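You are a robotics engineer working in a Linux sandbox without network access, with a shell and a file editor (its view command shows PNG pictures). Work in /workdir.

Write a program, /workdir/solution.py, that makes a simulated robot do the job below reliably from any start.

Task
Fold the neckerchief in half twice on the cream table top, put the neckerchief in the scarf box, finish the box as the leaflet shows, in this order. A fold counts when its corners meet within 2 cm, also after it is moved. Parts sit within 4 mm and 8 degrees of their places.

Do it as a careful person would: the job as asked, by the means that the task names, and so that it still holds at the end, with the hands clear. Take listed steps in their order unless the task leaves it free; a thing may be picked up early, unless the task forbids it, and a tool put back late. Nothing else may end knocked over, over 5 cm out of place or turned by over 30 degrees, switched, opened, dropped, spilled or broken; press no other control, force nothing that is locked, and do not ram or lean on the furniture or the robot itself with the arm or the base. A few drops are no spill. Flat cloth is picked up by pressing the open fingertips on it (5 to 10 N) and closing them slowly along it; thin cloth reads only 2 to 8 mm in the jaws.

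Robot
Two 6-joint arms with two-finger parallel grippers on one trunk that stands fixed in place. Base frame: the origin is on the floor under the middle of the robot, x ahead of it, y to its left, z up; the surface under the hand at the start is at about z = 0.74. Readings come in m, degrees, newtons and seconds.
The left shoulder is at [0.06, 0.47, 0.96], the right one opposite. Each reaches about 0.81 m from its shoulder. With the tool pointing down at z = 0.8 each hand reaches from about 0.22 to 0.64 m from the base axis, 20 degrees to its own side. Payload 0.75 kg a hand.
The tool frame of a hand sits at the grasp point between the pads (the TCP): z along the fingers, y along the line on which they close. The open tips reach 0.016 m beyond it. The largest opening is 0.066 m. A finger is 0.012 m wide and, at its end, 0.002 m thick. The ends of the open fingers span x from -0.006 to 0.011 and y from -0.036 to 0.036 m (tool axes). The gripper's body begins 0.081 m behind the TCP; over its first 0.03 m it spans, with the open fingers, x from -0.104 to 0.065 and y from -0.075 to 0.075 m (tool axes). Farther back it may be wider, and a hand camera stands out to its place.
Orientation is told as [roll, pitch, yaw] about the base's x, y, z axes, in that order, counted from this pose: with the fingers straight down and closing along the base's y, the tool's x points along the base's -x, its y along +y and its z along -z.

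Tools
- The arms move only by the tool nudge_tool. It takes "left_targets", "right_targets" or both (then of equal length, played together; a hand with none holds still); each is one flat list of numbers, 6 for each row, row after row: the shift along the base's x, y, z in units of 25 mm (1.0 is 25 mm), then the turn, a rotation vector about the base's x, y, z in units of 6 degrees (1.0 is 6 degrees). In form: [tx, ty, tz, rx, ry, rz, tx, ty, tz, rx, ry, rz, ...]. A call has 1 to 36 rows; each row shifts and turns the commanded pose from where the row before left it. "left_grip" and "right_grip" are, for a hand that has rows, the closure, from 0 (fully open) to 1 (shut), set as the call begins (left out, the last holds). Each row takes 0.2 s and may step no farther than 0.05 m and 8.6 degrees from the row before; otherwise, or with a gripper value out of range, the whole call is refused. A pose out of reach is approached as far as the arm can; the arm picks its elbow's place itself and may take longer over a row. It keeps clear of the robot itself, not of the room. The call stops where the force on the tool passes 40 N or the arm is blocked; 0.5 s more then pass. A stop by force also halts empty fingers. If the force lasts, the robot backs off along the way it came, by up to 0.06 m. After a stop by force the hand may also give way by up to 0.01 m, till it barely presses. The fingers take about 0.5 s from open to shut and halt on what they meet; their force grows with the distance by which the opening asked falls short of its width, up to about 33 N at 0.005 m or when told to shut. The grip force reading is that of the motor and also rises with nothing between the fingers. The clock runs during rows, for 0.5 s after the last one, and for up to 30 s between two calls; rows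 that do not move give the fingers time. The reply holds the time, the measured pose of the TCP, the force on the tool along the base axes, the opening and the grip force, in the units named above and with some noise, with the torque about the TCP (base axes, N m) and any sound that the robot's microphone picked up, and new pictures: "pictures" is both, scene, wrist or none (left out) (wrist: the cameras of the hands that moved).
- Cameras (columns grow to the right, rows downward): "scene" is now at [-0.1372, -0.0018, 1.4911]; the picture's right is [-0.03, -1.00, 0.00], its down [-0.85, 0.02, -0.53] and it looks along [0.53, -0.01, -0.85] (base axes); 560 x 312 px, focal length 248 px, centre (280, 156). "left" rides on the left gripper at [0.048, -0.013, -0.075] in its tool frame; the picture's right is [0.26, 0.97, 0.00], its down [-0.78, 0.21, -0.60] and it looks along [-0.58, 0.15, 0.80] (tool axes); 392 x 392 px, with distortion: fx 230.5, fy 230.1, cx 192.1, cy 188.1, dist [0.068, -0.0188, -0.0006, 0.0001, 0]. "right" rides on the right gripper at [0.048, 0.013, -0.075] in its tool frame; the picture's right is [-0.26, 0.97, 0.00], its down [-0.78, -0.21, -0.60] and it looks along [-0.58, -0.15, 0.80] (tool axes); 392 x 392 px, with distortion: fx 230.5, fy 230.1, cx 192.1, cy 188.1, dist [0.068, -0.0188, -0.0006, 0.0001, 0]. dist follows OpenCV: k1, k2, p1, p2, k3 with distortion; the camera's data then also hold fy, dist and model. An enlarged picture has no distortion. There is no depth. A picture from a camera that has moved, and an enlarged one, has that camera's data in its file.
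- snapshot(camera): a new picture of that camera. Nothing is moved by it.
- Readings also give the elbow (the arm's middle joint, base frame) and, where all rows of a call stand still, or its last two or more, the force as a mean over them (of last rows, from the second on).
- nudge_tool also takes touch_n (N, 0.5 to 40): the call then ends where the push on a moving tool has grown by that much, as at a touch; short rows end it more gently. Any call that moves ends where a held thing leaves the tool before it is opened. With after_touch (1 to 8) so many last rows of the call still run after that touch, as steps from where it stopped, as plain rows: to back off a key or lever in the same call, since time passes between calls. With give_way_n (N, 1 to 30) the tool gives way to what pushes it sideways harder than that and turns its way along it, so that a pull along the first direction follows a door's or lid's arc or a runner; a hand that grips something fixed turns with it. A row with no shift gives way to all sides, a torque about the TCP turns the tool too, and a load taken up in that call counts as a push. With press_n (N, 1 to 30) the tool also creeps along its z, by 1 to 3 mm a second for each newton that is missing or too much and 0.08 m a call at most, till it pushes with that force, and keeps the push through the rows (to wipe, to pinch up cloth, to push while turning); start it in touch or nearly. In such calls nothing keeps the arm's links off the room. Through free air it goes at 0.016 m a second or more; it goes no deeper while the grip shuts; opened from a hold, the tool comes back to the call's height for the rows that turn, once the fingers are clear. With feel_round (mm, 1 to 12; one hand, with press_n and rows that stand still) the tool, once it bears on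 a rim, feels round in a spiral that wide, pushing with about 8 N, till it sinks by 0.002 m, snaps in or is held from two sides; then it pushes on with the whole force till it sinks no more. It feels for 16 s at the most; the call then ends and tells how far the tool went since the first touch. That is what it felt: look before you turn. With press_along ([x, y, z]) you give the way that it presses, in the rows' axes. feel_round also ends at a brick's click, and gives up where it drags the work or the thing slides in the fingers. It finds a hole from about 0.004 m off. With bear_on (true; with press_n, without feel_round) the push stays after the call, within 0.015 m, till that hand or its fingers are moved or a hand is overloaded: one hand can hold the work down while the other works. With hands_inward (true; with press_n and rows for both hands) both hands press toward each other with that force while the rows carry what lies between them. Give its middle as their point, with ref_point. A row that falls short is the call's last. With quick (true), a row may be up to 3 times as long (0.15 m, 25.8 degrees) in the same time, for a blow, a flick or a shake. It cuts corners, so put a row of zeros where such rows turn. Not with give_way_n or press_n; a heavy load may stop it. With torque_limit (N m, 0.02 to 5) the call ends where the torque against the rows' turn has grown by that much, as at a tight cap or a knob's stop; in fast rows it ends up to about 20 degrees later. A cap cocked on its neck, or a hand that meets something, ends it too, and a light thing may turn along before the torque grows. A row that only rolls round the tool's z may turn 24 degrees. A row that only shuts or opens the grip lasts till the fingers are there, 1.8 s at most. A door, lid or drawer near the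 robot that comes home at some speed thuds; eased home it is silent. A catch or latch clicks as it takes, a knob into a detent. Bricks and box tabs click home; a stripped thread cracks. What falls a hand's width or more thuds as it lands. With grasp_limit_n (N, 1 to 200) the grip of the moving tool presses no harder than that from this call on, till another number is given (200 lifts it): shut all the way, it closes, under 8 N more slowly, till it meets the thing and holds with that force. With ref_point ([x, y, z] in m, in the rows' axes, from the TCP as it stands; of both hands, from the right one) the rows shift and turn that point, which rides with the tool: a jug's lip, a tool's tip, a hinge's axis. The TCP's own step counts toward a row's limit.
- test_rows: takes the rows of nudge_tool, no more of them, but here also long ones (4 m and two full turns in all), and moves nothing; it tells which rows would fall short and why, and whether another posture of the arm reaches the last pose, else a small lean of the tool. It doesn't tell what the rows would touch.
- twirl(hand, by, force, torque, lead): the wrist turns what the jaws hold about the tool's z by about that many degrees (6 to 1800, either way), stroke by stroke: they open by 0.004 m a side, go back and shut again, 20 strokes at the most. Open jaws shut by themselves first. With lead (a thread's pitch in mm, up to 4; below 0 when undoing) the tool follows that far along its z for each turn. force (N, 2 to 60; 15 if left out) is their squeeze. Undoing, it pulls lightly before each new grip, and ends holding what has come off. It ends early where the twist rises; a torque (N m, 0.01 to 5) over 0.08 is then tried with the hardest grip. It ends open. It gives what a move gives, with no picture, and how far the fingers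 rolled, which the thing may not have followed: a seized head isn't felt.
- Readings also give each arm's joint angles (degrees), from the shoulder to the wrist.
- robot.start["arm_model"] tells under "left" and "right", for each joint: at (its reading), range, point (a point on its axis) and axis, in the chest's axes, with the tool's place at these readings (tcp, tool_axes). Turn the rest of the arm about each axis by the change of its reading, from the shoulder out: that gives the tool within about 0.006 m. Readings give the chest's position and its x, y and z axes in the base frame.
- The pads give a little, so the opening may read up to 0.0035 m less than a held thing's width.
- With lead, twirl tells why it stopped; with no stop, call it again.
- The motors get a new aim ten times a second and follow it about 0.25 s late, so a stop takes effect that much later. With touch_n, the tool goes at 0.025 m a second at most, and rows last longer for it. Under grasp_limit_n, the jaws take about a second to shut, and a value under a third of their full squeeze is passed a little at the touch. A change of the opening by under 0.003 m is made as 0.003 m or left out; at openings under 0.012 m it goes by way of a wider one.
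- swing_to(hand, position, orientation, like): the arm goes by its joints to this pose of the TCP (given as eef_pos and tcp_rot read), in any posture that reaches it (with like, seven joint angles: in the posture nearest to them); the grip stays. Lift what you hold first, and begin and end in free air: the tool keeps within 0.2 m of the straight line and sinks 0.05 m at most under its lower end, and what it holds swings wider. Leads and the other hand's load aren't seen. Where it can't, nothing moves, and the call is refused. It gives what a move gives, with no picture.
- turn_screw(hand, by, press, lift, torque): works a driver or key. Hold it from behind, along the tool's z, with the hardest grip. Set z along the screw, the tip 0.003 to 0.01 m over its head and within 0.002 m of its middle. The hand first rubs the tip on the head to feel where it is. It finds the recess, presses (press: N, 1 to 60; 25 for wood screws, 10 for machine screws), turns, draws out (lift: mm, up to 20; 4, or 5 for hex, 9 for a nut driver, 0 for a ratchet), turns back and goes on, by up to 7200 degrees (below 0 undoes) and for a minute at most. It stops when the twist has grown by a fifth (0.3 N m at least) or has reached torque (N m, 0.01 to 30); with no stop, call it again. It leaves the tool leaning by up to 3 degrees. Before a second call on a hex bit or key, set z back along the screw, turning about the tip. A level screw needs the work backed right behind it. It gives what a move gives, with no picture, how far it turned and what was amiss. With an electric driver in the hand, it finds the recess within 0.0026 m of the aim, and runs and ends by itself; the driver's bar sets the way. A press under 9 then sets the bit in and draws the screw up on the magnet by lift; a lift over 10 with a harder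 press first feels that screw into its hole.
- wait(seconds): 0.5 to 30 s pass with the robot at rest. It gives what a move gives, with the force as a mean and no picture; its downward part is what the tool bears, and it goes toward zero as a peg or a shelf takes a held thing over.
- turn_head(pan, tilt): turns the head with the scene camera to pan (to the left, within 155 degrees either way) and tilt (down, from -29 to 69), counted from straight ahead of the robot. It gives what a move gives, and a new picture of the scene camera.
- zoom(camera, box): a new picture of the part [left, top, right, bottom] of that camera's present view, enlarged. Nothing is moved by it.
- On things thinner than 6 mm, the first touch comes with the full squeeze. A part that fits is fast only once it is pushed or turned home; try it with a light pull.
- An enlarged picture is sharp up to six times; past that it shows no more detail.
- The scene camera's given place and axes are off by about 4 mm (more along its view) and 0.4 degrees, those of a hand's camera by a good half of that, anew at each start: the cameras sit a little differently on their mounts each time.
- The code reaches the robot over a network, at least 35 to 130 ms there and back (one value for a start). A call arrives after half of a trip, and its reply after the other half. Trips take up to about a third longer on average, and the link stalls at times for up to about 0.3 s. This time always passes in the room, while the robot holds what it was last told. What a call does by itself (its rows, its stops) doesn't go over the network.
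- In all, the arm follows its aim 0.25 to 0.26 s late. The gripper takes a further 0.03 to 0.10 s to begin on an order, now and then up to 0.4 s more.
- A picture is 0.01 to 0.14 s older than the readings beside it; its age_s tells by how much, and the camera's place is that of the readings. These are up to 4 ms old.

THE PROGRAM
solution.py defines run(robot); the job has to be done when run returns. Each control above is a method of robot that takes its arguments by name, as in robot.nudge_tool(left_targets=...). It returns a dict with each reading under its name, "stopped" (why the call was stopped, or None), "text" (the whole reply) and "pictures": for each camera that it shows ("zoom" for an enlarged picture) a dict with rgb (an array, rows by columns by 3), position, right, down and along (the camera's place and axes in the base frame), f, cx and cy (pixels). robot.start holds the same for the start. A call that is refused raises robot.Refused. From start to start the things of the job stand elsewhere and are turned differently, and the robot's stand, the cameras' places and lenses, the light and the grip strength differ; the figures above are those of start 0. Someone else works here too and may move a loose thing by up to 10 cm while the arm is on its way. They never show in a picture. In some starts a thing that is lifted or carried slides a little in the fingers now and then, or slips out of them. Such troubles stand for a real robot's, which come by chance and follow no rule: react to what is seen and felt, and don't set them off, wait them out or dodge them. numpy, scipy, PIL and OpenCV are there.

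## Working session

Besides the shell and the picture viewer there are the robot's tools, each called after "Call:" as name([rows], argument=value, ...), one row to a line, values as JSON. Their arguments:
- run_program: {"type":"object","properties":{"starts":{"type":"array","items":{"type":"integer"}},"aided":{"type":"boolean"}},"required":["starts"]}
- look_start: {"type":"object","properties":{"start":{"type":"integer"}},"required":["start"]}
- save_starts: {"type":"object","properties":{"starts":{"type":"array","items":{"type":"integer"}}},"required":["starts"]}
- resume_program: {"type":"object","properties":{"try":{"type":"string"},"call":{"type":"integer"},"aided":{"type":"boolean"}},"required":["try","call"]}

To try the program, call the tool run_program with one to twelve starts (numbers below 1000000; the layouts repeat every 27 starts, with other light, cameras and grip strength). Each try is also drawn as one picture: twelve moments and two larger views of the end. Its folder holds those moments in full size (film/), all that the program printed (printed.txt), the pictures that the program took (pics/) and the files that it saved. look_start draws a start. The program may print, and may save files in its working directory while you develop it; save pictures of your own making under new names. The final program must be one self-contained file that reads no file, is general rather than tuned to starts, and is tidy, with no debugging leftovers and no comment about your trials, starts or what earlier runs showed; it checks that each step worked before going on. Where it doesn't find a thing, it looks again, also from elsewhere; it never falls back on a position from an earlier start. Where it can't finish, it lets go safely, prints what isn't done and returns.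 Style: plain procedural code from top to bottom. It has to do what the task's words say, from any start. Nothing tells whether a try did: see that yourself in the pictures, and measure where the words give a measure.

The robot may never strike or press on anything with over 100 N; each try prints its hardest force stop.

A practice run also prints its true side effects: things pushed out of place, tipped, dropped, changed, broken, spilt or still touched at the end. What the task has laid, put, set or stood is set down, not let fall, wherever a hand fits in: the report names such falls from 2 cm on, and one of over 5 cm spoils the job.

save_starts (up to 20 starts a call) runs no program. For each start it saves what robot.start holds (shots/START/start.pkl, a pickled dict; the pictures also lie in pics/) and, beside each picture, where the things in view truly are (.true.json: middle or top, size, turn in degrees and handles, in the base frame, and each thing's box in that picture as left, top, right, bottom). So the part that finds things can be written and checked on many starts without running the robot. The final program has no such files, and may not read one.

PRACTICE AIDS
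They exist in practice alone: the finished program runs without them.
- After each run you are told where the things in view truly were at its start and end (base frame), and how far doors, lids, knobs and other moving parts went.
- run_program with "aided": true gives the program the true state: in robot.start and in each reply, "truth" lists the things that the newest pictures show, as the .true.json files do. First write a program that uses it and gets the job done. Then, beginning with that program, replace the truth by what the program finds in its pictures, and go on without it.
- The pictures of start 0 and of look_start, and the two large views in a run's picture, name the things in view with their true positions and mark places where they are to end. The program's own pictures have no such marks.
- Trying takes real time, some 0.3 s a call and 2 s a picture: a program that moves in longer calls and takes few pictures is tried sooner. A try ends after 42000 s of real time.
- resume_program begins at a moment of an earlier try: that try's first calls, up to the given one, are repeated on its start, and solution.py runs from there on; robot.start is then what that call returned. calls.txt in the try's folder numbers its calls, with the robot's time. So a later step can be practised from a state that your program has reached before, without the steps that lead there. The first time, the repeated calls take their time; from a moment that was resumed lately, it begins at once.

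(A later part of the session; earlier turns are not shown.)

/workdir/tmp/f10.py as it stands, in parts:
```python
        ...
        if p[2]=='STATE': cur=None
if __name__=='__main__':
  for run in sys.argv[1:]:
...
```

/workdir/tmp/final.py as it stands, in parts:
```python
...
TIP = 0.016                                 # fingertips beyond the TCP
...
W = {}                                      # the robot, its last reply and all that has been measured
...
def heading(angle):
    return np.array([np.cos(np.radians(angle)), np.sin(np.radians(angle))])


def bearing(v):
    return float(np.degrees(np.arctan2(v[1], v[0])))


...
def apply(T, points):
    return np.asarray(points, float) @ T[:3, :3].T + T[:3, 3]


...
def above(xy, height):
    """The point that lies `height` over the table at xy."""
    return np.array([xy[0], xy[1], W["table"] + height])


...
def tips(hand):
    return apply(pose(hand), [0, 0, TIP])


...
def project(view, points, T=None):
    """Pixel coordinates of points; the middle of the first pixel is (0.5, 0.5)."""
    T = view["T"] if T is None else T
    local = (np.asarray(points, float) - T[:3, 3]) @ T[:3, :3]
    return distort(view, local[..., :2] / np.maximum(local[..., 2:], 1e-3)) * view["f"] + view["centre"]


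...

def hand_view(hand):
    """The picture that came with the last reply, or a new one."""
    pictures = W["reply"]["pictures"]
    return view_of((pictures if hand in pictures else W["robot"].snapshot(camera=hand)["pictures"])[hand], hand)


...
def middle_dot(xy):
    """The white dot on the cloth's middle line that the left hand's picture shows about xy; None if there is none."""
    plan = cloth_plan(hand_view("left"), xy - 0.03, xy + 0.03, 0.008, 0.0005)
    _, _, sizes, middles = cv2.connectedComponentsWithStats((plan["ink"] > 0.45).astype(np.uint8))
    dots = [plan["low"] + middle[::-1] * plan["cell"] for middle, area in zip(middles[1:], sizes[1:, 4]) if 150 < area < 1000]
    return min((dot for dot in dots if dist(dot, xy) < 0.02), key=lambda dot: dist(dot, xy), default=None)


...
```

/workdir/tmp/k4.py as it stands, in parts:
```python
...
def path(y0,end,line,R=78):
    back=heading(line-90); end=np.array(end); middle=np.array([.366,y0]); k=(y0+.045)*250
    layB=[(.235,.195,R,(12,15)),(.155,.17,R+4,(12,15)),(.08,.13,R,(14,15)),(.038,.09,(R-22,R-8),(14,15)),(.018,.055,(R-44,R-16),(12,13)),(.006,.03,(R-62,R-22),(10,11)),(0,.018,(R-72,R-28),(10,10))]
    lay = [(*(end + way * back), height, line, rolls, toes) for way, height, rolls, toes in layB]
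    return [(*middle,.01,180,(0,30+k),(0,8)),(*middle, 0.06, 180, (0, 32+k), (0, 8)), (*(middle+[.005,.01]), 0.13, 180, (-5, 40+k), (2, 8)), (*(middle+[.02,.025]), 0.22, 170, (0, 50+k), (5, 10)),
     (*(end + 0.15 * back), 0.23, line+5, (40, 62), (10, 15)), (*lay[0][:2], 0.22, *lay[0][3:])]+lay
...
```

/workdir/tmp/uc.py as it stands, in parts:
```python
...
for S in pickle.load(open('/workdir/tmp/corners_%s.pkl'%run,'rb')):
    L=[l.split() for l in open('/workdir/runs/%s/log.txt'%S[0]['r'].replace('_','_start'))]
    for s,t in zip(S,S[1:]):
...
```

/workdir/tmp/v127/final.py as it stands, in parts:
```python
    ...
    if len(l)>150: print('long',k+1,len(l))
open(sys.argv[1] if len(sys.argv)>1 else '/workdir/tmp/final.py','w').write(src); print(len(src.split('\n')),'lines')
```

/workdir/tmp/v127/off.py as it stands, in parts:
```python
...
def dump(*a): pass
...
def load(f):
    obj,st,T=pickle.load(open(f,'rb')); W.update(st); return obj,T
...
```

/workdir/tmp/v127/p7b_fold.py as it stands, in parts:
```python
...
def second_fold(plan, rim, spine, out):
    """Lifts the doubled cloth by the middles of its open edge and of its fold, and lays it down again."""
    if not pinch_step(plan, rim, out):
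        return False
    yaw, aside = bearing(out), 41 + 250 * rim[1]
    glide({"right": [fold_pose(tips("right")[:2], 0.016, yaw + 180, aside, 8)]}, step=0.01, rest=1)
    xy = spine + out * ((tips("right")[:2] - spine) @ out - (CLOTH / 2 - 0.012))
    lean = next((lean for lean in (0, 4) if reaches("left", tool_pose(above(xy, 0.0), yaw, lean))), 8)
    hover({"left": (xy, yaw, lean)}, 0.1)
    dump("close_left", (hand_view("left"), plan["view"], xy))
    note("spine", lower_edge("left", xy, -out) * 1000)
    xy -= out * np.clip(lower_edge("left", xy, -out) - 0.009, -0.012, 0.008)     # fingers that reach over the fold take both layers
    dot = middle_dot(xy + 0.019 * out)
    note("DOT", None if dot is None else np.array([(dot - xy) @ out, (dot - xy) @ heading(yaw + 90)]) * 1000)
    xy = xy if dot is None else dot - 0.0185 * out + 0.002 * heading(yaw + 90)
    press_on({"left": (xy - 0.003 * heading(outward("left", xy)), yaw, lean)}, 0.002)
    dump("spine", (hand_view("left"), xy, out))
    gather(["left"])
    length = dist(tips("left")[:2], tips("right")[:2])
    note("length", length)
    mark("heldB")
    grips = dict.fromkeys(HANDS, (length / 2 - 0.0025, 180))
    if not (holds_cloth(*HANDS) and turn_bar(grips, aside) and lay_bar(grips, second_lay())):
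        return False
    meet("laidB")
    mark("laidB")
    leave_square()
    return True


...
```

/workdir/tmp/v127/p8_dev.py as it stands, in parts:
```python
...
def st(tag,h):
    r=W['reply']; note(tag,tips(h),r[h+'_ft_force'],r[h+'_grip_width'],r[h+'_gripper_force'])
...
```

View /workdir/tmp/a.png

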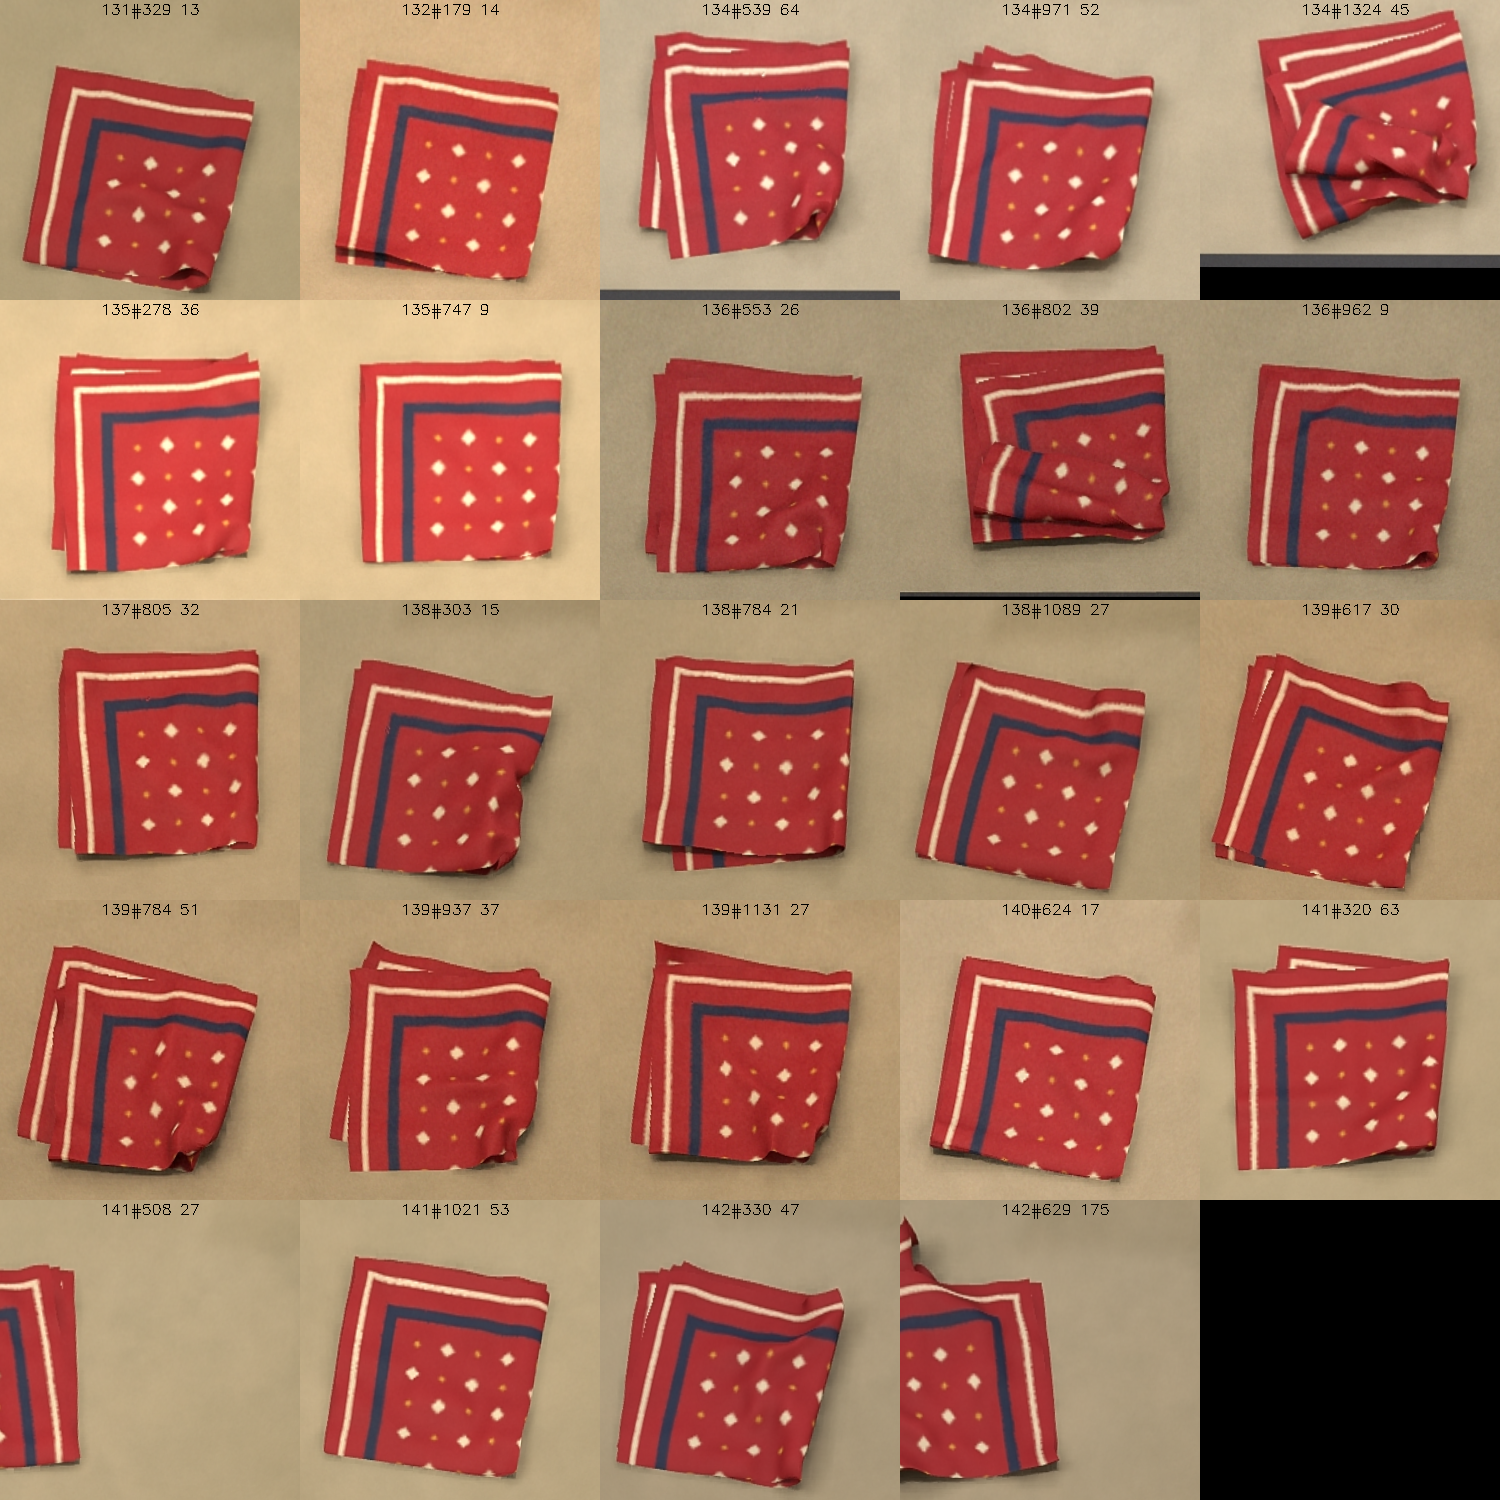

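```bash
cd /workdir && cat > tmp/f22.py <<'E'
import sys,glob,re,numpy as np,os
def cs(l): return np.array([float(x) for x in l.split('[')[1].split(']')[0].replace(',',' ').split()])
def arr(l): return [np.array([float(x) for x in a.replace(',',' ').split()]) for a in re.findall(r'array\(\[([^\]]*)\]',l)]
rows=[]
for run in sys.argv[1:]:
 for d in sorted(glob.glob('/workdir/runs/%s_start*'%run),key=lambda d:int(d.split('start')[1])):
    if not os.path.exists(d+'/log.txt'): continue
    o=None; t=None; once=[]
    for l in open(d+'/log.txt'):
        p=l.split()
        if len(p)<4: continue
        if p[2]=='STATE' and p[3]!='MEET': last=cs(l).reshape(4,3)*1000; once=[]
        if p[2]=='ONCE': once.append(cs(l))
        if p[2]=='middle': mid=cs(l)
        if p[2]=='STEP':
            t=None
            if p[3]=='first_fold': far=np.argsort(-last[:,0])[:2]; far=far[np.argsort(-last[far,1])]; nr=[k for k in np.argsort(-last[:,1]) if k not in far]; o=[far[0],nr[0],nr[1],far[1]]
            if p[3]=='second_fold' and o is not None:
                c=last[o]; t='%s_%s%s'%(run,d.split('start')[1],p[1]); t=t.ljust(13)+' F1 %3d,%3d|%3d,%3d'%(*(c[1]-c[0])[:2],*(c[2]-c[3])[:2]); bars=[]; pin=''; dot=''; pr=''
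        if t is None: continue
        if p[2]=='DOT': dot='dot none' if 'None' in l else 'dot %2d,%3d'%tuple(cs(l).round())
        if p[2]=='pressed': pr='pr %2d,%2d'%tuple(arr(l)[0][:2].round())
        if p[2]=='pinched': pin+=' '+' '.join(h[0].upper()+'%-3d'%(float(x)*1e4) for h,x in re.findall(r"'(\w+)', ([\d.e-]+)",l))
        if p[2]=='length': ln=float(p[3])*1000
        if p[2]=='bar': bars.append('%d,%d'%tuple(float(x)*1e4 for x in l.split('[')[-1].split(']')[0].split(',')))
        if p[2]=='laidB' and p[3]!='MEET':
            c=cs(l).reshape(4,3)[o]*1000; r=(c[1]+c[2])/2
            rows.append((c[1,1]-c[2,1],t+' %s %s%s (%s) len %d | CB %3d,%3d AD %3d,%3d | D %3d,%3d'%(dot,pr,pin,bars[-1],ln,*((c[2]-c[1])[:2]*[1,-1]),*((c[3]-c[0])[:2]*[1,-1]),*((c[0]-c[1])[:2]*[1,-1]))))
        if p[2]=='laidB' and p[3]=='MEET': rows[-1]=(rows[-1][0],rows[-1][1]+' ='+p[-1])
for r in sorted(rows): print(r[1])
E
python3 tmp/f22.py 122 123 124 125 126 127
```

```text
124_86#287    F1  12, -4| 11, -3 dot 17,  0 pr  0, 0 R38  L16  (16,16) len 179 | CB   5,-46 AD  -1,-13 | D -82,234 =294
126_124#322   F1  -2, -3| 19, -9 dot 23, -1 pr  3,-3 R46  L40  (36,23) len 169 | CB  38,-27 AD  17,-54 | D -11, 18 =67
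127_138#784   F1  10,  1| 21, -3 dot 17,  1 pr  3,-5 R38  L42  (26,22) len 170 | CB  -7,-18 AD  -5,-16 | D -10,  1 =21
127_139#617   F1  13,  5| 12,  0 dot 20, -1 pr  2,-4 R27  L30  (27,23) len 168 | CB   4,-13 AD  13, -9 | D -22,  1 =30
122_63#349    F1  10, -1| 11, -2  pr -1,-3 R20  L47  (14,20) len 186 | CB   1,-12 AD -11, -9 | D   1, -8 =20
123_62#378    F1  11,  6| 14,  3  pr  1,-2 R22  L20  L35  (22,20) len 184 | CB -10, -8 AD -11, -6 | D   3,-20 =27
125_114#428   F1  11, -1| 13, -5 dot 19,  0 pr  2,-5 R21  L32  (32,18) len 186 | CB   6, -7 AD   2, -5 | D  -2, -9 =14
125_111#297   F1  11,  5| 14, -4 dot 17, -4 pr  0,-2 R30  L27  (27,19) len 181 | CB   1, -6 AD  -6,  5 | D   3,-18 =20
122_61#411    F1  12,  0| 15, -1  pr  1,-3 R22  L32  (28,20) len 176 | CB   4, -5 AD  -6,  1 | D   5,-11 =12
122_66#274    F1   8, -1| 11, -7  pr  3,-3 R36  L31  (23,19) len 184 | CB   3, -3 AD   2,-13 | D  -2,-14 =27
125_117#397   F1  13,  8| 14,  1 dot 22,  1 pr  0,-2 R31  L146 (31,20) len 178 | CB  -2, -3 AD  -4, 12 | D  -1,-18 =20
127_136#962   F1   8,  4| 13,  3 dot 20, -2 pr  3,-2 R27  L27  (27,20) len 172 | CB   1, -3 AD   3,  3 | D  -8, -4 =9
124_67#343    F1  15,  3| 12,  3 dot 19,  1 pr  2,-4 R21  L21  (21,18) len 171 | CB  -3, -2 AD  -2,  8 | D  -9, -1 =13
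125_110#230   F1  12, -4|  9, -6 dot 20, -5 pr  0,-2 R22  L18  (15,20) len 184 | CB   7, -2 AD -42, 22 | D  21,-19 =47
125_133#320   F1  14, 14| 11, -1 dot 21, -3 pr  0,-4 R30  L27  (27,19) len 182 | CB  -7, -2 AD   2, 11 | D  -8,-18 =20
122_66#472    F1   5,  0|  5, -1  pr -1,-2 R22  L137 (28,19) len 184 | CB   3, -1 AD  -8,  9 | D  10,-11 =15
127_140#624   F1  10, -4| 18, -4 dot 17,  2 pr  1, 0 R22  L30  (27,20) len 181 | CB   7, -1 AD   4,-12 | D   1, -5 =18
122_59#271    F1  12,  7| 19,  9  pr  2,-1 R22  L28  (22,22) len 185 | CB  -3,  0 AD   1, 17 | D  -5,-19 =20
123_72#390    F1  18,  9| 12, -1  pr  2,-3 R27  L19  L51  (35,22) len 168 | CB  -2,  0 AD  -1, 10 | D -19, -6 =20
124_79#302    F1   9, -3| 12, -6 dot 15, -1 pr  1,-3 R22  L31  (31,19) len 194 | CB   4,  0 AD  -6, -2 | D   2, -4 =10
127_131#329   F1  11,  1| 13,  2 dot 19, -5 pr  0, 0 R39  L16  (16,21) len 177 | CB  -7,  0 AD  -6,  6 | D  -8, -5 =14
125_109#270   F1   8,  6| 11,  4 dot 20,  6 pr  2,-2 R21  L21  (21,21) len 169 | CB -18,  1 AD   2,  1 | D -17,  3 =18
126_120#245   F1   3, -6| 13, -6 dot 21, -2 pr  2,-2 R20  L37  (37,17) len 177 | CB   3,  1 AD -10, -7 | D   2,  3 =13
127_138#1089  F1  16,  9| 12,  4 dot 17,  2 pr  2,-2 R30  L42  (35,22) len 175 | CB   0,  1 AD  17,  9 | D -19, -8 =27
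122_61#616    F1   9,  1| 11, -2  pr  2,-2 R22  L18   (16,20) len 162 | CB   8,  2 AD  -6,  6 | D  -1,  0 =16
124_78#209    F1  14, 10| 15,  3 dot 18, -4 pr  0,-5 R28  L16  (16,19) len 182 | CB -11,  2 AD  -6,  3 | D  -3,-11 =17
127_132#179   F1  12, -8| 15, -7 dot 21,  2 pr  3,-2 R25  L32  (28,22) len 174 | CB   5,  2 AD  -5, -7 | D  -4,  8 =14
127_135#747   F1  13, -5| 14, -4 dot 18,  4 pr  1,-4 R23  L26  (23,22) len 176 | CB   4,  2 AD  -4,  1 | D   0, -2 =9
127_141#1021  F1  11, -1| 16, -3 dot 19,  1 pr  1,-5 R40  L26  (23,20) len 185 | CB   5,  3 AD -35,-30 | D   3, -4 =52
123_69#733    F1  12, 11|  5, 11  pr  2,-6 R19  L124 (124,19) len 177 | CB -10,  5 AD   2, 22 | D   0,-16 =24
123_73#483    F1  10,  7| 11, -1  pr  3,-5 R20  L16  L39  (20,20) len 173 | CB  -3,  7 AD  -5, 11 | D  -7, -5 =16
124_80#332    F1  11, -1| 13, -7 dot 20,  0 pr  2,-5 R28  L43  (32,22) len 177 | CB   1,  7 AD -35,-25 | D   1, -3 =49
124_85#567    F1   1,-12|  9,  3 dot 20, -6 pr  1,-2 R22  L100 (30,19) len 175 | CB  17,  7 AD  11,-12 | D  12,  3 =27
126_119#467   F1   5,  3| 15, -3 dot 19,  0 pr  1,-2 R36  L103 (23,19) len 187 | CB   2,  7 AD  -3, -6 | D  -1, -1 =15
126_126#297   F1  -2,  1| 14, -2 dot 17,  3 pr  2,-5 R22  L100 (22,19) len 174 | CB   1,  9 AD  -2, -7 | D -13, 17 =22
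122_59#474    F1  10,  1| 12, -4  pr  0,-4 R22  L94  (22,22) len 182 | CB   8, 11 AD   0,  5 | D   1, -1 =14
127_134#1324  F1   8, -5| 21, -4 dot 21,  0 pr  1, 0 R51  L30  (27,21) len 177 | CB   8, 12 AD  -5, 22 | D   1,-33 =46
127_138#303   F1  10,  6| 15,  0 dot 18,  3 pr  1, 0 R26  L14  (16,21) len 171 | CB  -5, 12 AD  -3,  4 | D -11,  0 =15
125_130#226   F1   7, -1| 11, -5 dot 21,  2 pr  2,-1 R22  L25  (22,22) len 177 | CB   1, 13 AD  -3,  4 | D   0, -2 =15
126_125#266   F1   4, 11| 15,  4 dot 23, -1 pr  3,-4 R28  L31  (28,19) len 167 | CB  -6, 15 AD   0, 43 | D  -5,-28 =44
127_136#553   F1   9,  9|  8,  1 dot 24,  1 pr  3,-4 R23  L35  (31,20) len 165 | CB -12, 15 AD  -2, 23 | D -14, -3 =26
127_136#802   F1   8,  2| 13, -5 dot 25, -3 pr  1,-4 R27  L129 (27,20) len 166 | CB   2, 15 AD   2, 27 | D  -7,-22 =39
124_83#630    F1  -2,-20| 11, -3 dot 22, -2 pr  2,-1 R26  L31  (28,27) len 177 | CB  22, 17 AD   3,  6 | D  11, 10 =28
127_142#330   F1   9,  4| 15,  3 dot 18,  0 pr  0,-1 R25  L34  (28,21) len 174 | CB -43, 18 AD -10,  8 | D -23,  5 =47
127_139#1131  F1  13, -4| 14,-18 dot 21,  0 pr  0, 1 R27  L27  (27,23) len 170 | CB  -1, 20 AD -18, 12 | D  -4,  5 =28
125_108#316   F1  13, -3| 15, -7 dot 16,  0 pr  2,-3 R23  L18  (18,21) len 186 | CB   4, 25 AD  -6, 25 | D   1, -8 =33
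127_137#805   F1   4,-18|  9,  1 dot 21, -4 pr  1,-2 R23  L20  (20,20) len 183 | CB  19, 25 AD  -2,  7 | D  19,  9 =32
125_112#337   F1   7, -3| 15,  0 dot 19, -2 pr  0, 1 R50  L104 (22,20) len 182 | CB   6, 26 AD  -8, -8 | D   1, -2 =38
127_135#278   F1   7,  0| 12,  1 dot 22,  2 pr  1,-5 R23  L23  (22,22) len 170 | CB  -2, 26 AD -14, 26 | D  -5,  3 =35
127_134#539   F1  10, -2| 16, -7 dot 18, -2 pr  2,-2 R27  L54  (18,21) len 183 | CB   3, 29 AD -43,-16 | D   2, -1 =64
127_139#937   F1  11,  6| 17,  6 dot 20,  6 pr  1, 0 R23  L27  (23,19) len 172 | CB -21, 29 AD  -2, 17 | D  -9, -2 =36
126_121#306   F1   2, -2| 14, -5 dot 21,  5 pr  2,-4 R27  L34  (31,16) len 178 | CB -68, 34 AD -55, 39 | D -10,122 =174
127_134#971   F1   5,  6| 13,  5 dot 19,  2 pr  2,-1 R21  L108 (18,15) len 174 | CB -38, 34 AD  -8, 22 | D -19,  4 =51
127_139#784   F1   3, -2|  9, -6 dot 16, -1 pr  2,-2 R27  L15  (15,19) len 175 | CB   9, 44 AD   2, 30 | D -11, 19 =50
125_130#526   F1   0,-28| 13, -2 dot 17,  0 pr  1, 0 R25  L18  (18,25) len 175 | CB   7, 48 AD  -2, 44 | D  -1,  2 =49
127_141#320   F1 -22,-27| 12, -7 dot 19,  0 pr  2,-3 R20  L26  (26,17) len 183 | CB -12, 55 AD -42, 33 | D  27, 11 =62
126_127#225   F1   2,  1| 16, -1 dot 23,  1 pr  0,-1 R25  L45  (20,20) len 175 | CB -43, 63 AD -10, -3 | D -64,208 =218
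```

```bash
cd /workdir && cat > tmp/f23.py <<'E'
import sys,glob,re,pickle,numpy as np,cv2
tiles=[]
kind=sys.argv[1]
for a in sys.argv[2:]:
    r,n=a.split('#'); d='/workdir/runs/'+r.replace('_','_start')
    f=min((int(f.split('/')[-1].split('_')[0]),f) for f in glob.glob(d+'/*_%s.pkl'%kind) if int(f.split('/')[-1].split('_')[0])>int(n))[1]
    v=pickle.load(open(f,'rb'))[0][0]; im=np.ascontiguousarray(v['rgb'][:330]); cv2.putText(im,a,(5,320),0,.5,(255,255,255),1); tiles.append(im)
while len(tiles)%4: tiles.append(tiles[0]*0)
cv2.imwrite('/workdir/tmp/a.png',np.vstack([np.hstack(tiles[i:i+4]) for i in range(0,len(tiles),4)])[...,::-1])
E
python3 tmp/f23.py spine 127_136#553 127_136#802 127_139#617 127_135#278 124_79#302 125_114#428 127_141#1021 127_140#624 127_139#937 127_139#784 127_134#539 127_135#747
```

```text
(no output)
```

View /workdir/tmp/a.png

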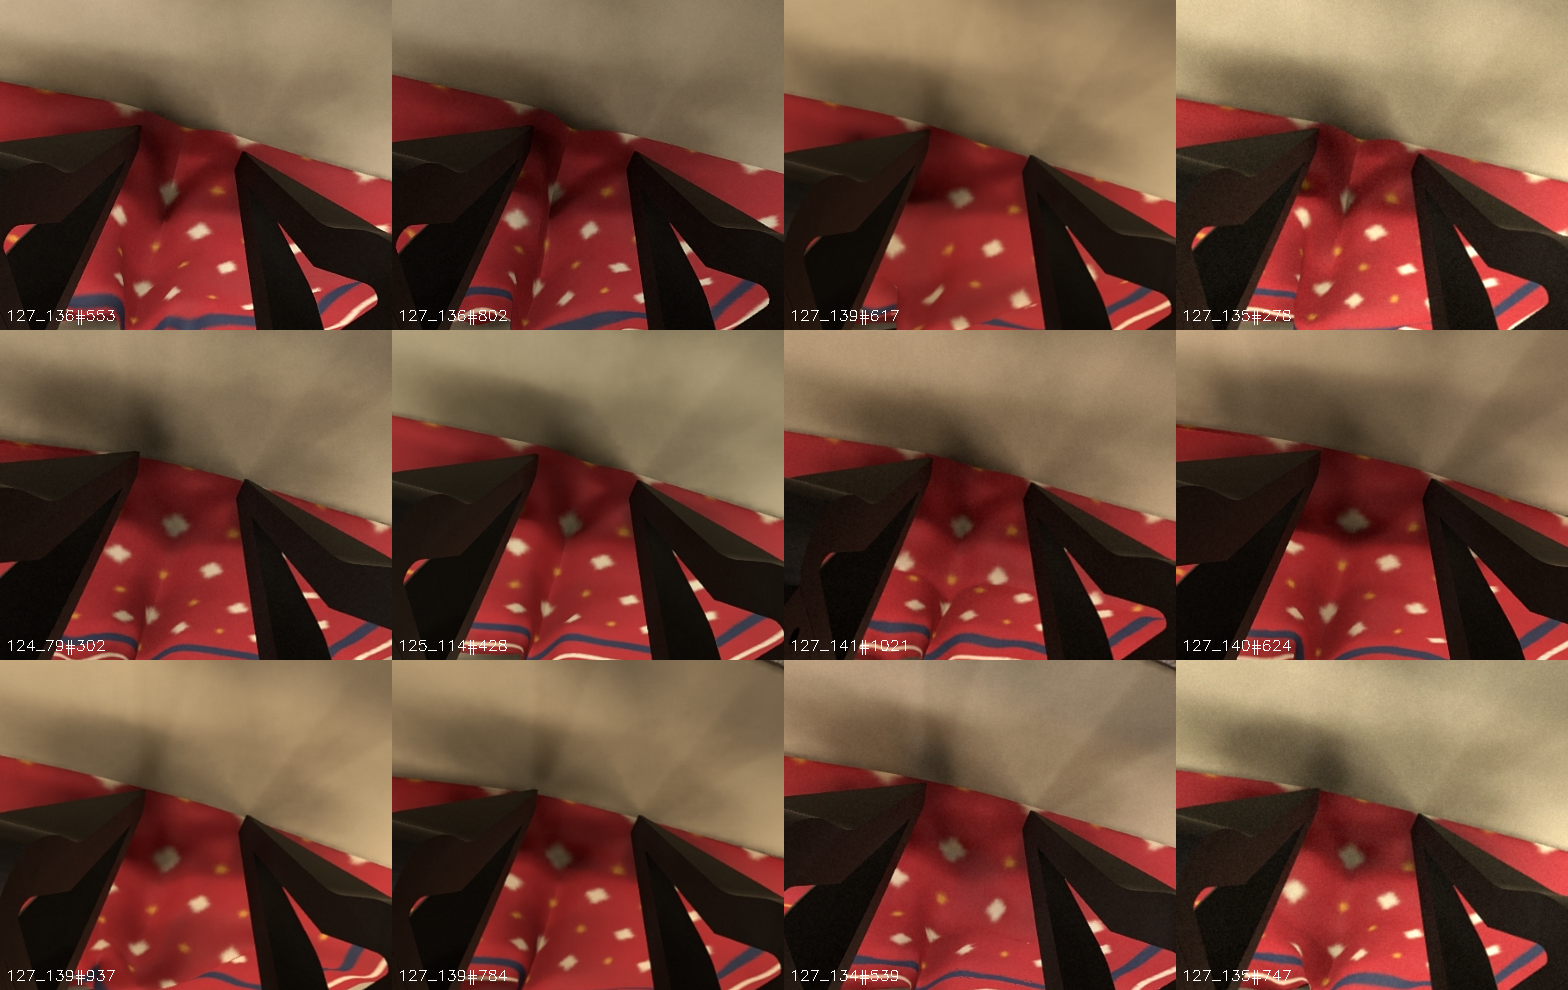

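```bash
cd /workdir && python3 tmp/f22.py 118 119 120 121 122 123 124 125 126 127 2>/dev/null > tmp/f22.txt || python3 tmp/f22.py 122 123 124 125 126 127 > tmp/f22.txt; cat > tmp/f24.py <<'E'
import sys,glob,re,pickle,numpy as np,cv2
G={}; exec(open('/workdir/tmp/final.py').read(),G); W=G['W']; globals().update({k:v for k,v in G.items() if k[0]!='_'})
def load(a,kind):
    r,n=a.split('#'); d='/workdir/runs/'+r.replace('_','_start')
    f=min((int(f.split('/')[-1].split('_')[0]),f) for f in glob.glob(d+'/*_%s.pkl'%kind) if int(f.split('/')[-1].split('_')[0])>int(n))[1]
    o,w,_=pickle.load(open(f,'rb')); W.update(w); return o
def dot_in(v,xy,h=.008):
    G['hand_view']=lambda h:v
    return middle_dot(xy)
rows=[]
if __name__=='__main__':
  for l in open('/workdir/tmp/f22.txt'):
    a=l.split()[0]
    try: v,xy,out=load(a,'spine')
    except Exception as e: continue
    T=v['tool']; tip=apply(T,[0,0,TIP]); d=dot_in(v,tip[:2]+.019*out)
    if d is None: print(a,'none'); continue
    side=heading(bearing(out)+90); px=project(v,above(d,.008))
    v0=load(a,'close_left')[0]; d0=dot_in(v0,tip[:2]+.019*out); d0=d*np.nan if d0 is None else d0
    rows.append(((tip[:2]-d)@side,'%-13s y %4.1f (hover %4.1f) x %4.1f px %d,%d z %.1f %s'%(a,(tip[:2]-d)@side*1e3,(tip[:2]-d0)@side*1e3,(d-tip[:2])@out*1e3,*px,(tip[2]-W['table'])*1e3,l[l.index('F1'):l.index('F1')+19]+l[l.index(' R'):].rstrip())))
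  for r in sorted(rows): print(r[1])
E
python3 tmp/f24.py
```

```text
119_27#320    y -4.2 (hover -5.0) x 14.8 px 188,187 z 1.7 F1  11,-10| 13,-13  R15  L22  (19,15) len 184 | CB  49,-29 AD  33,-64 | D   4, -2 =76
119_33#430    y -2.4 (hover -2.2) x 19.2 px 187,203 z 0.6 F1  -8,-17| 10, -5  R28  L19  (16,22) len 187 | CB   6, 17 AD  -9, -9 | D  14, 14 =20
119_31#250    y -1.2 (hover -1.8) x 13.5 px 179,192 z 0.3 F1  15, -5| 14, -3  R21  L34  (31,20) len 177 | CB   4, -5 AD   1,-13 | D  -3, -1 =14
119_45#425    y -1.0 (hover -1.3) x 15.9 px 186,201 z -0.9 F1   7, -1| 11, -3  R22  L51  (16,22) len 174 | CB   9,  4 AD  -7,  2 | D  -2,  3 =18
122_66#274    y  0.1 (hover -1.3) x 14.4 px 186,188 z -0.3 F1   8, -1| 11, -7  R36  L31  (23,19) len 184 | CB   3, -3 AD   2,-13 | D  -2,-14 =27
123_69#733    y  1.4 (hover  0.5) x 24.8 px 174,204 z 0.2 F1  12, 11|  5, 11  R19  L124 (124,19) len 177 | CB -10,  5 AD   2, 22 | D   0,-16 =24
127_138#784   y  1.6 (hover -0.4) x 15.7 px 178,198 z -0.7 F1  10,  1| 21, -3  R38  L42  (26,22) len 170 | CB  -7,-18 AD  -5,-16 | D -10,  1 =21
119_35#627    y  1.6 (hover -1.0) x 20.4 px 179,194 z 1.2 F1   8,  8| 12,  5  R42  L36  (36,21) len 183 | CB  -1,  0 AD  -1,  8 | D  -2,-13 =21
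123_72#390    y  1.9 (hover -2.6) x 12.4 px 179,190 z -0.3 F1  18,  9| 12, -1  R27  L19  L51  (35,22) len 168 | CB  -2,  0 AD  -1, 10 | D -19, -6 =20
125_111#297   y  2.0 (hover  2.9) x 21.4 px 180,199 z 0.4 F1  11,  5| 14, -4  R30  L27  (27,19) len 181 | CB   1, -6 AD  -6,  5 | D   3,-18 =20
126_126#297   y  2.0 (hover -0.3) x 15.7 px 174,196 z -1.2 F1  -2,  1| 14, -2  R22  L100 (22,19) len 174 | CB   1,  9 AD  -2, -7 | D -13, 17 =22
126_121#306   y  2.1 (hover  0.8) x 17.1 px 177,192 z 1.7 F1   2, -2| 14, -5  R27  L34  (31,16) len 178 | CB -68, 34 AD -55, 39 | D -10,122 =174
125_133#320   y  2.3 (hover  0.9) x 19.0 px 174,203 z -0.9 F1  14, 14| 11, -1  R30  L27  (27,19) len 182 | CB  -7, -2 AD   2, 11 | D  -8,-18 =20
125_114#428   y  2.3 (hover -0.3) x 19.2 px 178,194 z -0.5 F1  11, -1| 13, -5  R21  L32  (32,18) len 186 | CB   6, -7 AD   2, -5 | D  -2, -9 =14
124_80#332    y  2.4 (hover -0.1) x 18.4 px 177,196 z -0.8 F1  11, -1| 13, -7  R28  L43  (32,22) len 177 | CB   1,  7 AD -35,-25 | D   1, -3 =49
122_63#349    y  2.5 (hover -1.6) x 23.1 px 173,202 z 1.0 F1  10, -1| 11, -2  R20  L47  (14,20) len 186 | CB   1,-12 AD -11, -9 | D   1, -8 =20
127_139#617   y  2.8 (hover  1.0) x 17.0 px 176,198 z 0.4 F1  13,  5| 12,  0  R27  L30  (27,23) len 168 | CB   4,-13 AD  13, -9 | D -22,  1 =30
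124_85#567    y  2.8 (hover  3.1) x 19.5 px 173,195 z -0.4 F1   1,-12|  9,  3  R22  L100 (30,19) len 175 | CB  17,  7 AD  11,-12 | D  12,  3 =27
127_141#1021  y  2.8 (hover -0.2) x 21.7 px 177,196 z 1.9 F1  11, -1| 16, -3  R40  L26  (23,20) len 185 | CB   5,  3 AD -35,-30 | D   3, -4 =52
127_135#747   y  3.1 (hover  0.9) x 17.8 px 175,197 z 2.1 F1  13, -5| 14, -4  R23  L26  (23,22) len 176 | CB   4,  2 AD  -4,  1 | D   0, -2 =9
124_79#302    y  3.3 (hover  1.6) x 18.1 px 175,195 z -0.4 F1   9, -3| 12, -6  R22  L31  (31,19) len 194 | CB   4,  0 AD  -6, -2 | D   2, -4 =10
119_48#493    y  3.4 (hover  2.2) x 17.2 px 176,195 z 1.0 F1   8,  1| 21,-13  R32  L106 (26,22) len 177 | CB   5,  6 AD -12,-22 | D  -6,  1 =36
123_73#483    y  3.7 (hover -1.2) x 17.5 px 179,193 z 0.8 F1  10,  7| 11, -1  R20  L16  L39  (20,20) len 173 | CB  -3,  7 AD  -5, 11 | D  -7, -5 =16
125_110#230   y  3.7 (hover  2.5) x 20.6 px 173,192 z 1.0 F1  12, -4|  9, -6  R22  L18  (15,20) len 184 | CB   7, -2 AD -42, 22 | D  21,-19 =47
126_120#245   y  3.9 (hover  2.4) x 15.9 px 179,196 z 0.1 F1   3, -6| 13, -6  R20  L37  (37,17) len 177 | CB   3,  1 AD -10, -7 | D   2,  3 =13
123_62#378    y  4.0 (hover  1.9) x 18.0 px 178,200 z 1.5 F1  11,  6| 14,  3  R22  L20  L35  (22,20) len 184 | CB -10, -8 AD -11, -6 | D   3,-20 =27
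125_109#270   y  4.2 (hover  2.3) x 19.0 px 174,191 z 0.4 F1   8,  6| 11,  4  R21  L21  (21,21) len 169 | CB -18,  1 AD   2,  1 | D -17,  3 =18
126_124#322   y  4.4 (hover  1.5) x 12.3 px 171,185 z 0.0 F1  -2, -3| 19, -9  R46  L40  (36,23) len 169 | CB  38,-27 AD  17,-54 | D -11, 18 =67
124_78#209    y  4.5 (hover -0.2) x 18.6 px 174,195 z 0.7 F1  14, 10| 15,  3  R28  L16  (16,19) len 182 | CB -11,  2 AD  -6,  3 | D  -3,-11 =17
119_50#261    y  4.6 (hover  1.7) x 14.1 px 181,187 z 0.4 F1   6, -4| 14, -9  R28  L17  (17,22) len 173 | CB  -2, 18 AD   1, -5 | D -12, 13 =18
124_67#343    y  4.8 (hover  0.9) x 15.3 px 171,186 z 0.0 F1  15,  3| 12,  3  R21  L21  (21,18) len 171 | CB  -3, -2 AD  -2,  8 | D  -9, -1 =13
127_140#624   y  4.8 (hover  4.4) x 16.1 px 179,189 z -0.9 F1  10, -4| 18, -4  R22  L30  (27,20) len 181 | CB   7, -1 AD   4,-12 | D   1, -5 =18
126_125#266   y  4.9 (hover  0.7) x 17.3 px 171,188 z 0.5 F1   4, 11| 15,  4  R28  L31  (28,19) len 167 | CB  -6, 15 AD   0, 43 | D  -5,-28 =44
127_136#962   y  4.9 (hover  3.0) x 14.7 px 173,189 z 2.2 F1   8,  4| 13,  3  R27  L27  (27,20) len 172 | CB   1, -3 AD   3,  3 | D  -8, -4 =9
125_108#316   y  5.0 (hover  1.4) x 16.8 px 172,189 z 1.3 F1  13, -3| 15, -7  R23  L18  (18,21) len 186 | CB   4, 25 AD  -6, 25 | D   1, -8 =33
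127_141#320   y  5.0 (hover  1.8) x 18.2 px 174,190 z 1.6 F1 -22,-27| 12, -7  R20  L26  (26,17) len 183 | CB -12, 55 AD -42, 33 | D  27, 11 =62
122_61#411    y  5.1 (hover  3.3) x 15.4 px 168,187 z 1.4 F1  12,  0| 15, -1  R22  L32  (28,20) len 176 | CB   4, -5 AD  -6,  1 | D   5,-11 =12
127_138#1089  y  5.1 (hover  3.2) x 17.0 px 170,199 z -0.9 F1  16,  9| 12,  4  R30  L42  (35,22) len 175 | CB   0,  1 AD  17,  9 | D -19, -8 =27
127_135#278   y  5.2 (hover -0.2) x 20.5 px 170,200 z 1.9 F1   7,  0| 12,  1  R23  L23  (22,22) len 170 | CB  -2, 26 AD -14, 26 | D  -5,  3 =35
122_61#616    y  5.4 (hover  4.4) x 18.2 px 167,192 z 1.6 F1   9,  1| 11, -2  R22  L18   (16,20) len 162 | CB   8,  2 AD  -6,  6 | D  -1,  0 =16
127_134#971   y  5.7 (hover  3.8) x 17.0 px 169,188 z 0.9 F1   5,  6| 13,  5  R21  L108 (18,15) len 174 | CB -38, 34 AD  -8, 22 | D -19,  4 =51
122_59#271    y  5.7 (hover  3.9) x 19.3 px 175,196 z -0.5 F1  12,  7| 19,  9  R22  L28  (22,22) len 185 | CB  -3,  0 AD   1, 17 | D  -5,-19 =20
127_142#330   y  5.8 (hover  3.9) x 18.5 px 174,196 z 2.5 F1   9,  4| 15,  3  R25  L34  (28,21) len 174 | CB -43, 18 AD -10,  8 | D -23,  5 =47
124_83#630    y  5.9 (hover  3.5) x 18.5 px 170,193 z 0.7 F1  -2,-20| 11, -3  R26  L31  (28,27) len 177 | CB  22, 17 AD   3,  6 | D  11, 10 =28
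127_138#303   y  5.9 (hover  4.5) x 18.3 px 167,201 z -0.8 F1  10,  6| 15,  0  R26  L14  (16,21) len 171 | CB  -5, 12 AD  -3,  4 | D -11,  0 =15
127_134#539   y  6.0 (hover  2.7) x 17.9 px 168,190 z 1.2 F1  10, -2| 16, -7  R27  L54  (18,21) len 183 | CB   3, 29 AD -43,-16 | D   2, -1 =64
127_134#1324  y  6.0 (hover  4.7) x 18.5 px 167,191 z 1.0 F1   8, -5| 21, -4  R51  L30  (27,21) len 177 | CB   8, 12 AD  -5, 22 | D   1,-33 =46
124_86#287    y  6.0 (hover  4.5) x 19.6 px 175,199 z -0.2 F1  12, -4| 11, -3  R38  L16  (16,16) len 179 | CB   5,-46 AD  -1,-13 | D -82,234 =294
127_137#805   y  6.3 (hover  3.1) x 19.7 px 167,202 z -0.2 F1   4,-18|  9,  1  R23  L20  (20,20) len 183 | CB  19, 25 AD  -2,  7 | D  19,  9 =32
125_130#526   y  6.4 (hover  4.9) x 18.6 px 163,197 z 0.1 F1   0,-28| 13, -2  R25  L18  (18,25) len 175 | CB   7, 48 AD  -2, 44 | D  -1,  2 =49
127_136#553   y  6.5 (hover  1.1) x 17.6 px 169,192 z 2.0 F1   9,  9|  8,  1  R23  L35  (31,20) len 165 | CB -12, 15 AD  -2, 23 | D -14, -3 =26
127_131#329   y  6.6 (hover  4.3) x 19.3 px 163,196 z 0.1 F1  11,  1| 13,  2  R39  L16  (16,21) len 177 | CB  -7,  0 AD  -6,  6 | D  -8, -5 =14
126_119#467   y  6.6 (hover  3.0) x 17.9 px 175,193 z -0.7 F1   5,  3| 15, -3  R36  L103 (23,19) len 187 | CB   2,  7 AD  -3, -6 | D  -1, -1 =15
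126_127#225   y  6.7 (hover  3.7) x 17.2 px 174,194 z 0.4 F1   2,  1| 16, -1  R25  L45  (20,20) len 175 | CB -43, 63 AD -10, -3 | D -64,208 =218
122_66#472    y  6.8 (hover  3.2) x 23.9 px 167,201 z -0.5 F1   5,  0|  5, -1  R22  L137 (28,19) len 184 | CB   3, -1 AD  -8,  9 | D  10,-11 =15
127_139#937   y  6.9 (hover  4.7) x 19.1 px 167,199 z 0.2 F1  11,  6| 17,  6  R23  L27  (23,19) len 172 | CB -21, 29 AD  -2, 17 | D  -9, -2 =36
125_117#397   y  6.9 (hover  2.7) x 20.9 px 171,202 z -0.5 F1  13,  8| 14,  1  R31  L146 (31,20) len 178 | CB  -2, -3 AD  -4, 12 | D  -1,-18 =20
127_139#1131  y  7.1 (hover  5.3) x 15.8 px 167,193 z 0.4 F1  13, -4| 14,-18  R27  L27  (27,23) len 170 | CB  -1, 20 AD -18, 12 | D  -4,  5 =28
127_132#179   y  7.3 (hover  2.5) x 14.4 px 178,186 z 1.3 F1  12, -8| 15, -7  R25  L32  (28,22) len 174 | CB   5,  2 AD  -5, -7 | D  -4,  8 =14
125_130#226   y  7.4 (hover  3.9) x 18.2 px 160,196 z 0.2 F1   7, -1| 11, -5  R22  L25  (22,22) len 177 | CB   1, 13 AD  -3,  4 | D   0, -2 =15
122_59#474    y  7.5 (hover  0.0) x 23.7 px 169,202 z -0.8 F1  10,  1| 12, -4  R22  L94  (22,22) len 182 | CB   8, 11 AD   0,  5 | D   1, -1 =14
119_29#369    y  7.7 (hover  6.3) x 16.2 px 163,187 z 2.3 F1  10, -2|  9,-11  R19  L34  (30,15) len 173 | CB  20, 27 AD   6, 24 | D   5, -3 =34
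119_34#284    y  8.3 (hover  5.2) x 20.9 px 166,194 z 2.6 F1  10,  3| -5, 22  R22  L16  (16,19) len 184 | CB -23, -9 AD  -3, 34 | D  -1,-33 =34
127_139#784   y  8.5 (hover  2.9) x 18.3 px 164,197 z 0.3 F1   3, -2|  9, -6  R27  L15  (15,19) len 175 | CB   9, 44 AD   2, 30 | D -11, 19 =50
125_112#337   y  9.3 (hover  5.5) x 18.7 px 169,194 z -0.3 F1   7, -3| 15,  0  R50  L104 (22,20) len 182 | CB   6, 26 AD  -8, -8 | D   1, -2 =38
127_136#802   y  9.7 (hover  0.9) x 17.7 px 162,191 z 2.0 F1   8,  2| 13, -5  R27  L129 (27,20) len 166 | CB   2, 15 AD   2, 27 | D  -7,-22 =39
```

```bash
cd /workdir && cat > tmp/f25.py <<'E'
exec(open('/workdir/tmp/f24.py').read().split("rows=[]")[0])
def arr(l): return [np.array([float(x) for x in a.replace(',',' ').split()]) for a in re.findall(r'array\(\[([^\]]*)\]',l)]
def cs(l): return np.array([float(x) for x in l.split('[')[1].split(']')[0].replace(',',' ').split()])
R=[]
for l in open('/workdir/tmp/f22.txt'):
    a=l.split()[0]
    if int(a[:3])<122: continue
    v,xy,out=load(a,'spine'); T=v['tool']; tip=apply(T,[0,0,TIP]); d=dot_in(v,tip[:2]+.019*out); side=heading(bearing(out)+90)
    r,n=a.split('#'); L=open('/workdir/runs/%s/log.txt'%r.replace('_','_start')).read().split('\n')
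    k=[i for i,x in enumerate(L) if '#%s STEP second'%n in x][0]; once=[cs(x) for x in L[k-4:k] if ' ONCE ' in x][-2:]
    for x in L[k:]:
        if ' pressed ' in x: pr=arr(x)[0]
        if ' step ' in x: st=cs(x)
        if ' pinched ' in x: break
    v1,rim,_=load(a,'step')
    load(a,'spine'); tr=tips('right')
    n_=[int(x) for x in re.findall(r'-?\d+',l[l.index('len'):])]; f1=[int(x) for x in re.findall(r'-?\d+',l[l.index('F1')+2:l.index('F1')+19])]
    R.append(dict(a=a,y=(tip[:2]-d)@side*1e3,x=(d-tip[:2])@out*1e3,px=project(v,above(d,.008))[0],pry=pr[1],prx=pr[0],b=st[0],s=st.sum(),len=n_[0],CBu=n_[1],CBv=n_[2],ADu=n_[3],ADv=n_[4],Du=n_[5],Dv=n_[6],m=n_[7],
      f1x=(f1[0]+f1[2])/2,f1dx=f1[2]-f1[0],f1y=(f1[1]+f1[3])/2,f1dy=f1[1]-f1[3],Bx=f1[0],By=f1[1],mx=(tr[:2]-rim)@out*1e3,my=(tr[:2]-rim)@side*1e3,mz=(tr[2]-W['table'])*1e3,Ro=int(re.search(r' R(\d+)',l)[1]),yaw=bearing(out),rimy=rim[1]*1e3,rimx=rim[0]*1e3,
      o_ds=once[1][0]-once[0][0],o_sh=once[1][1]-once[0][1],o_dl=once[1][2]-once[0][2]))
pickle.dump(R,open('/workdir/tmp/f25.pkl','wb'))
E
python3 tmp/f25.py; cat > tmp/f26.py <<'E'
import pickle,numpy as np
from scipy.stats import spearmanr
R=[r for r in pickle.load(open('/workdir/tmp/f25.pkl','rb')) if r['m']<100 and r['By']>-11]
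print(len(R)); X='y px x pry prx b s len f1x f1dx f1y f1dy mx my mz Ro yaw rimy rimx o_ds o_sh o_dl'.split(); Y='CBu CBv ADu ADv Du Dv m len'.split()
print(' '*22+''.join('%6s'%y for y in Y))
for x in X: v=[r[x] for r in R]; print('%-6s %7.1f %6.1f '%(x,np.median(v),np.std(v))+''.join('%6.2f'%spearmanr(v,[r[y] for r in R])[0] for y in Y))
print(' '*22+''.join('%6.1f'%np.median([r[y] for r in R]) for y in Y))
for r in sorted(R,key=lambda r:r['len']): print('%-13s len %d mx %5.1f my %5.1f mz %4.1f x %4.1f y %3.1f pry %4.1f R%d D %3d,%3d m %d'%tuple(r[k] for k in 'a len mx my mz x y pry Ro Du Dv m'.split()))
E
python3 tmp/f26.py
```

```text
Traceback (most recent call last):
  File "/workdir/tmp/f25.py", line 20, in <module>
    o_ds=once[1][0]-once[0][0],o_sh=once[1][1]-once[0][1],o_dl=once[1][2]-once[0][2]))
         ~~~~^^^
IndexError: list index out of range
Traceback (most recent call last):
  File "/workdir/tmp/f26.py", line 3, in <module>
    R=[r for r in pickle.load(open('/workdir/tmp/f25.pkl','rb')) if r['m']<100 and r['By']>-11]
                              ~~~~^^^^^^^^^^^^^^^^^^^^^^^^^^^^^
FileNotFoundError: [Errno 2] No such file or directory: '/workdir/tmp/f25.pkl'
```

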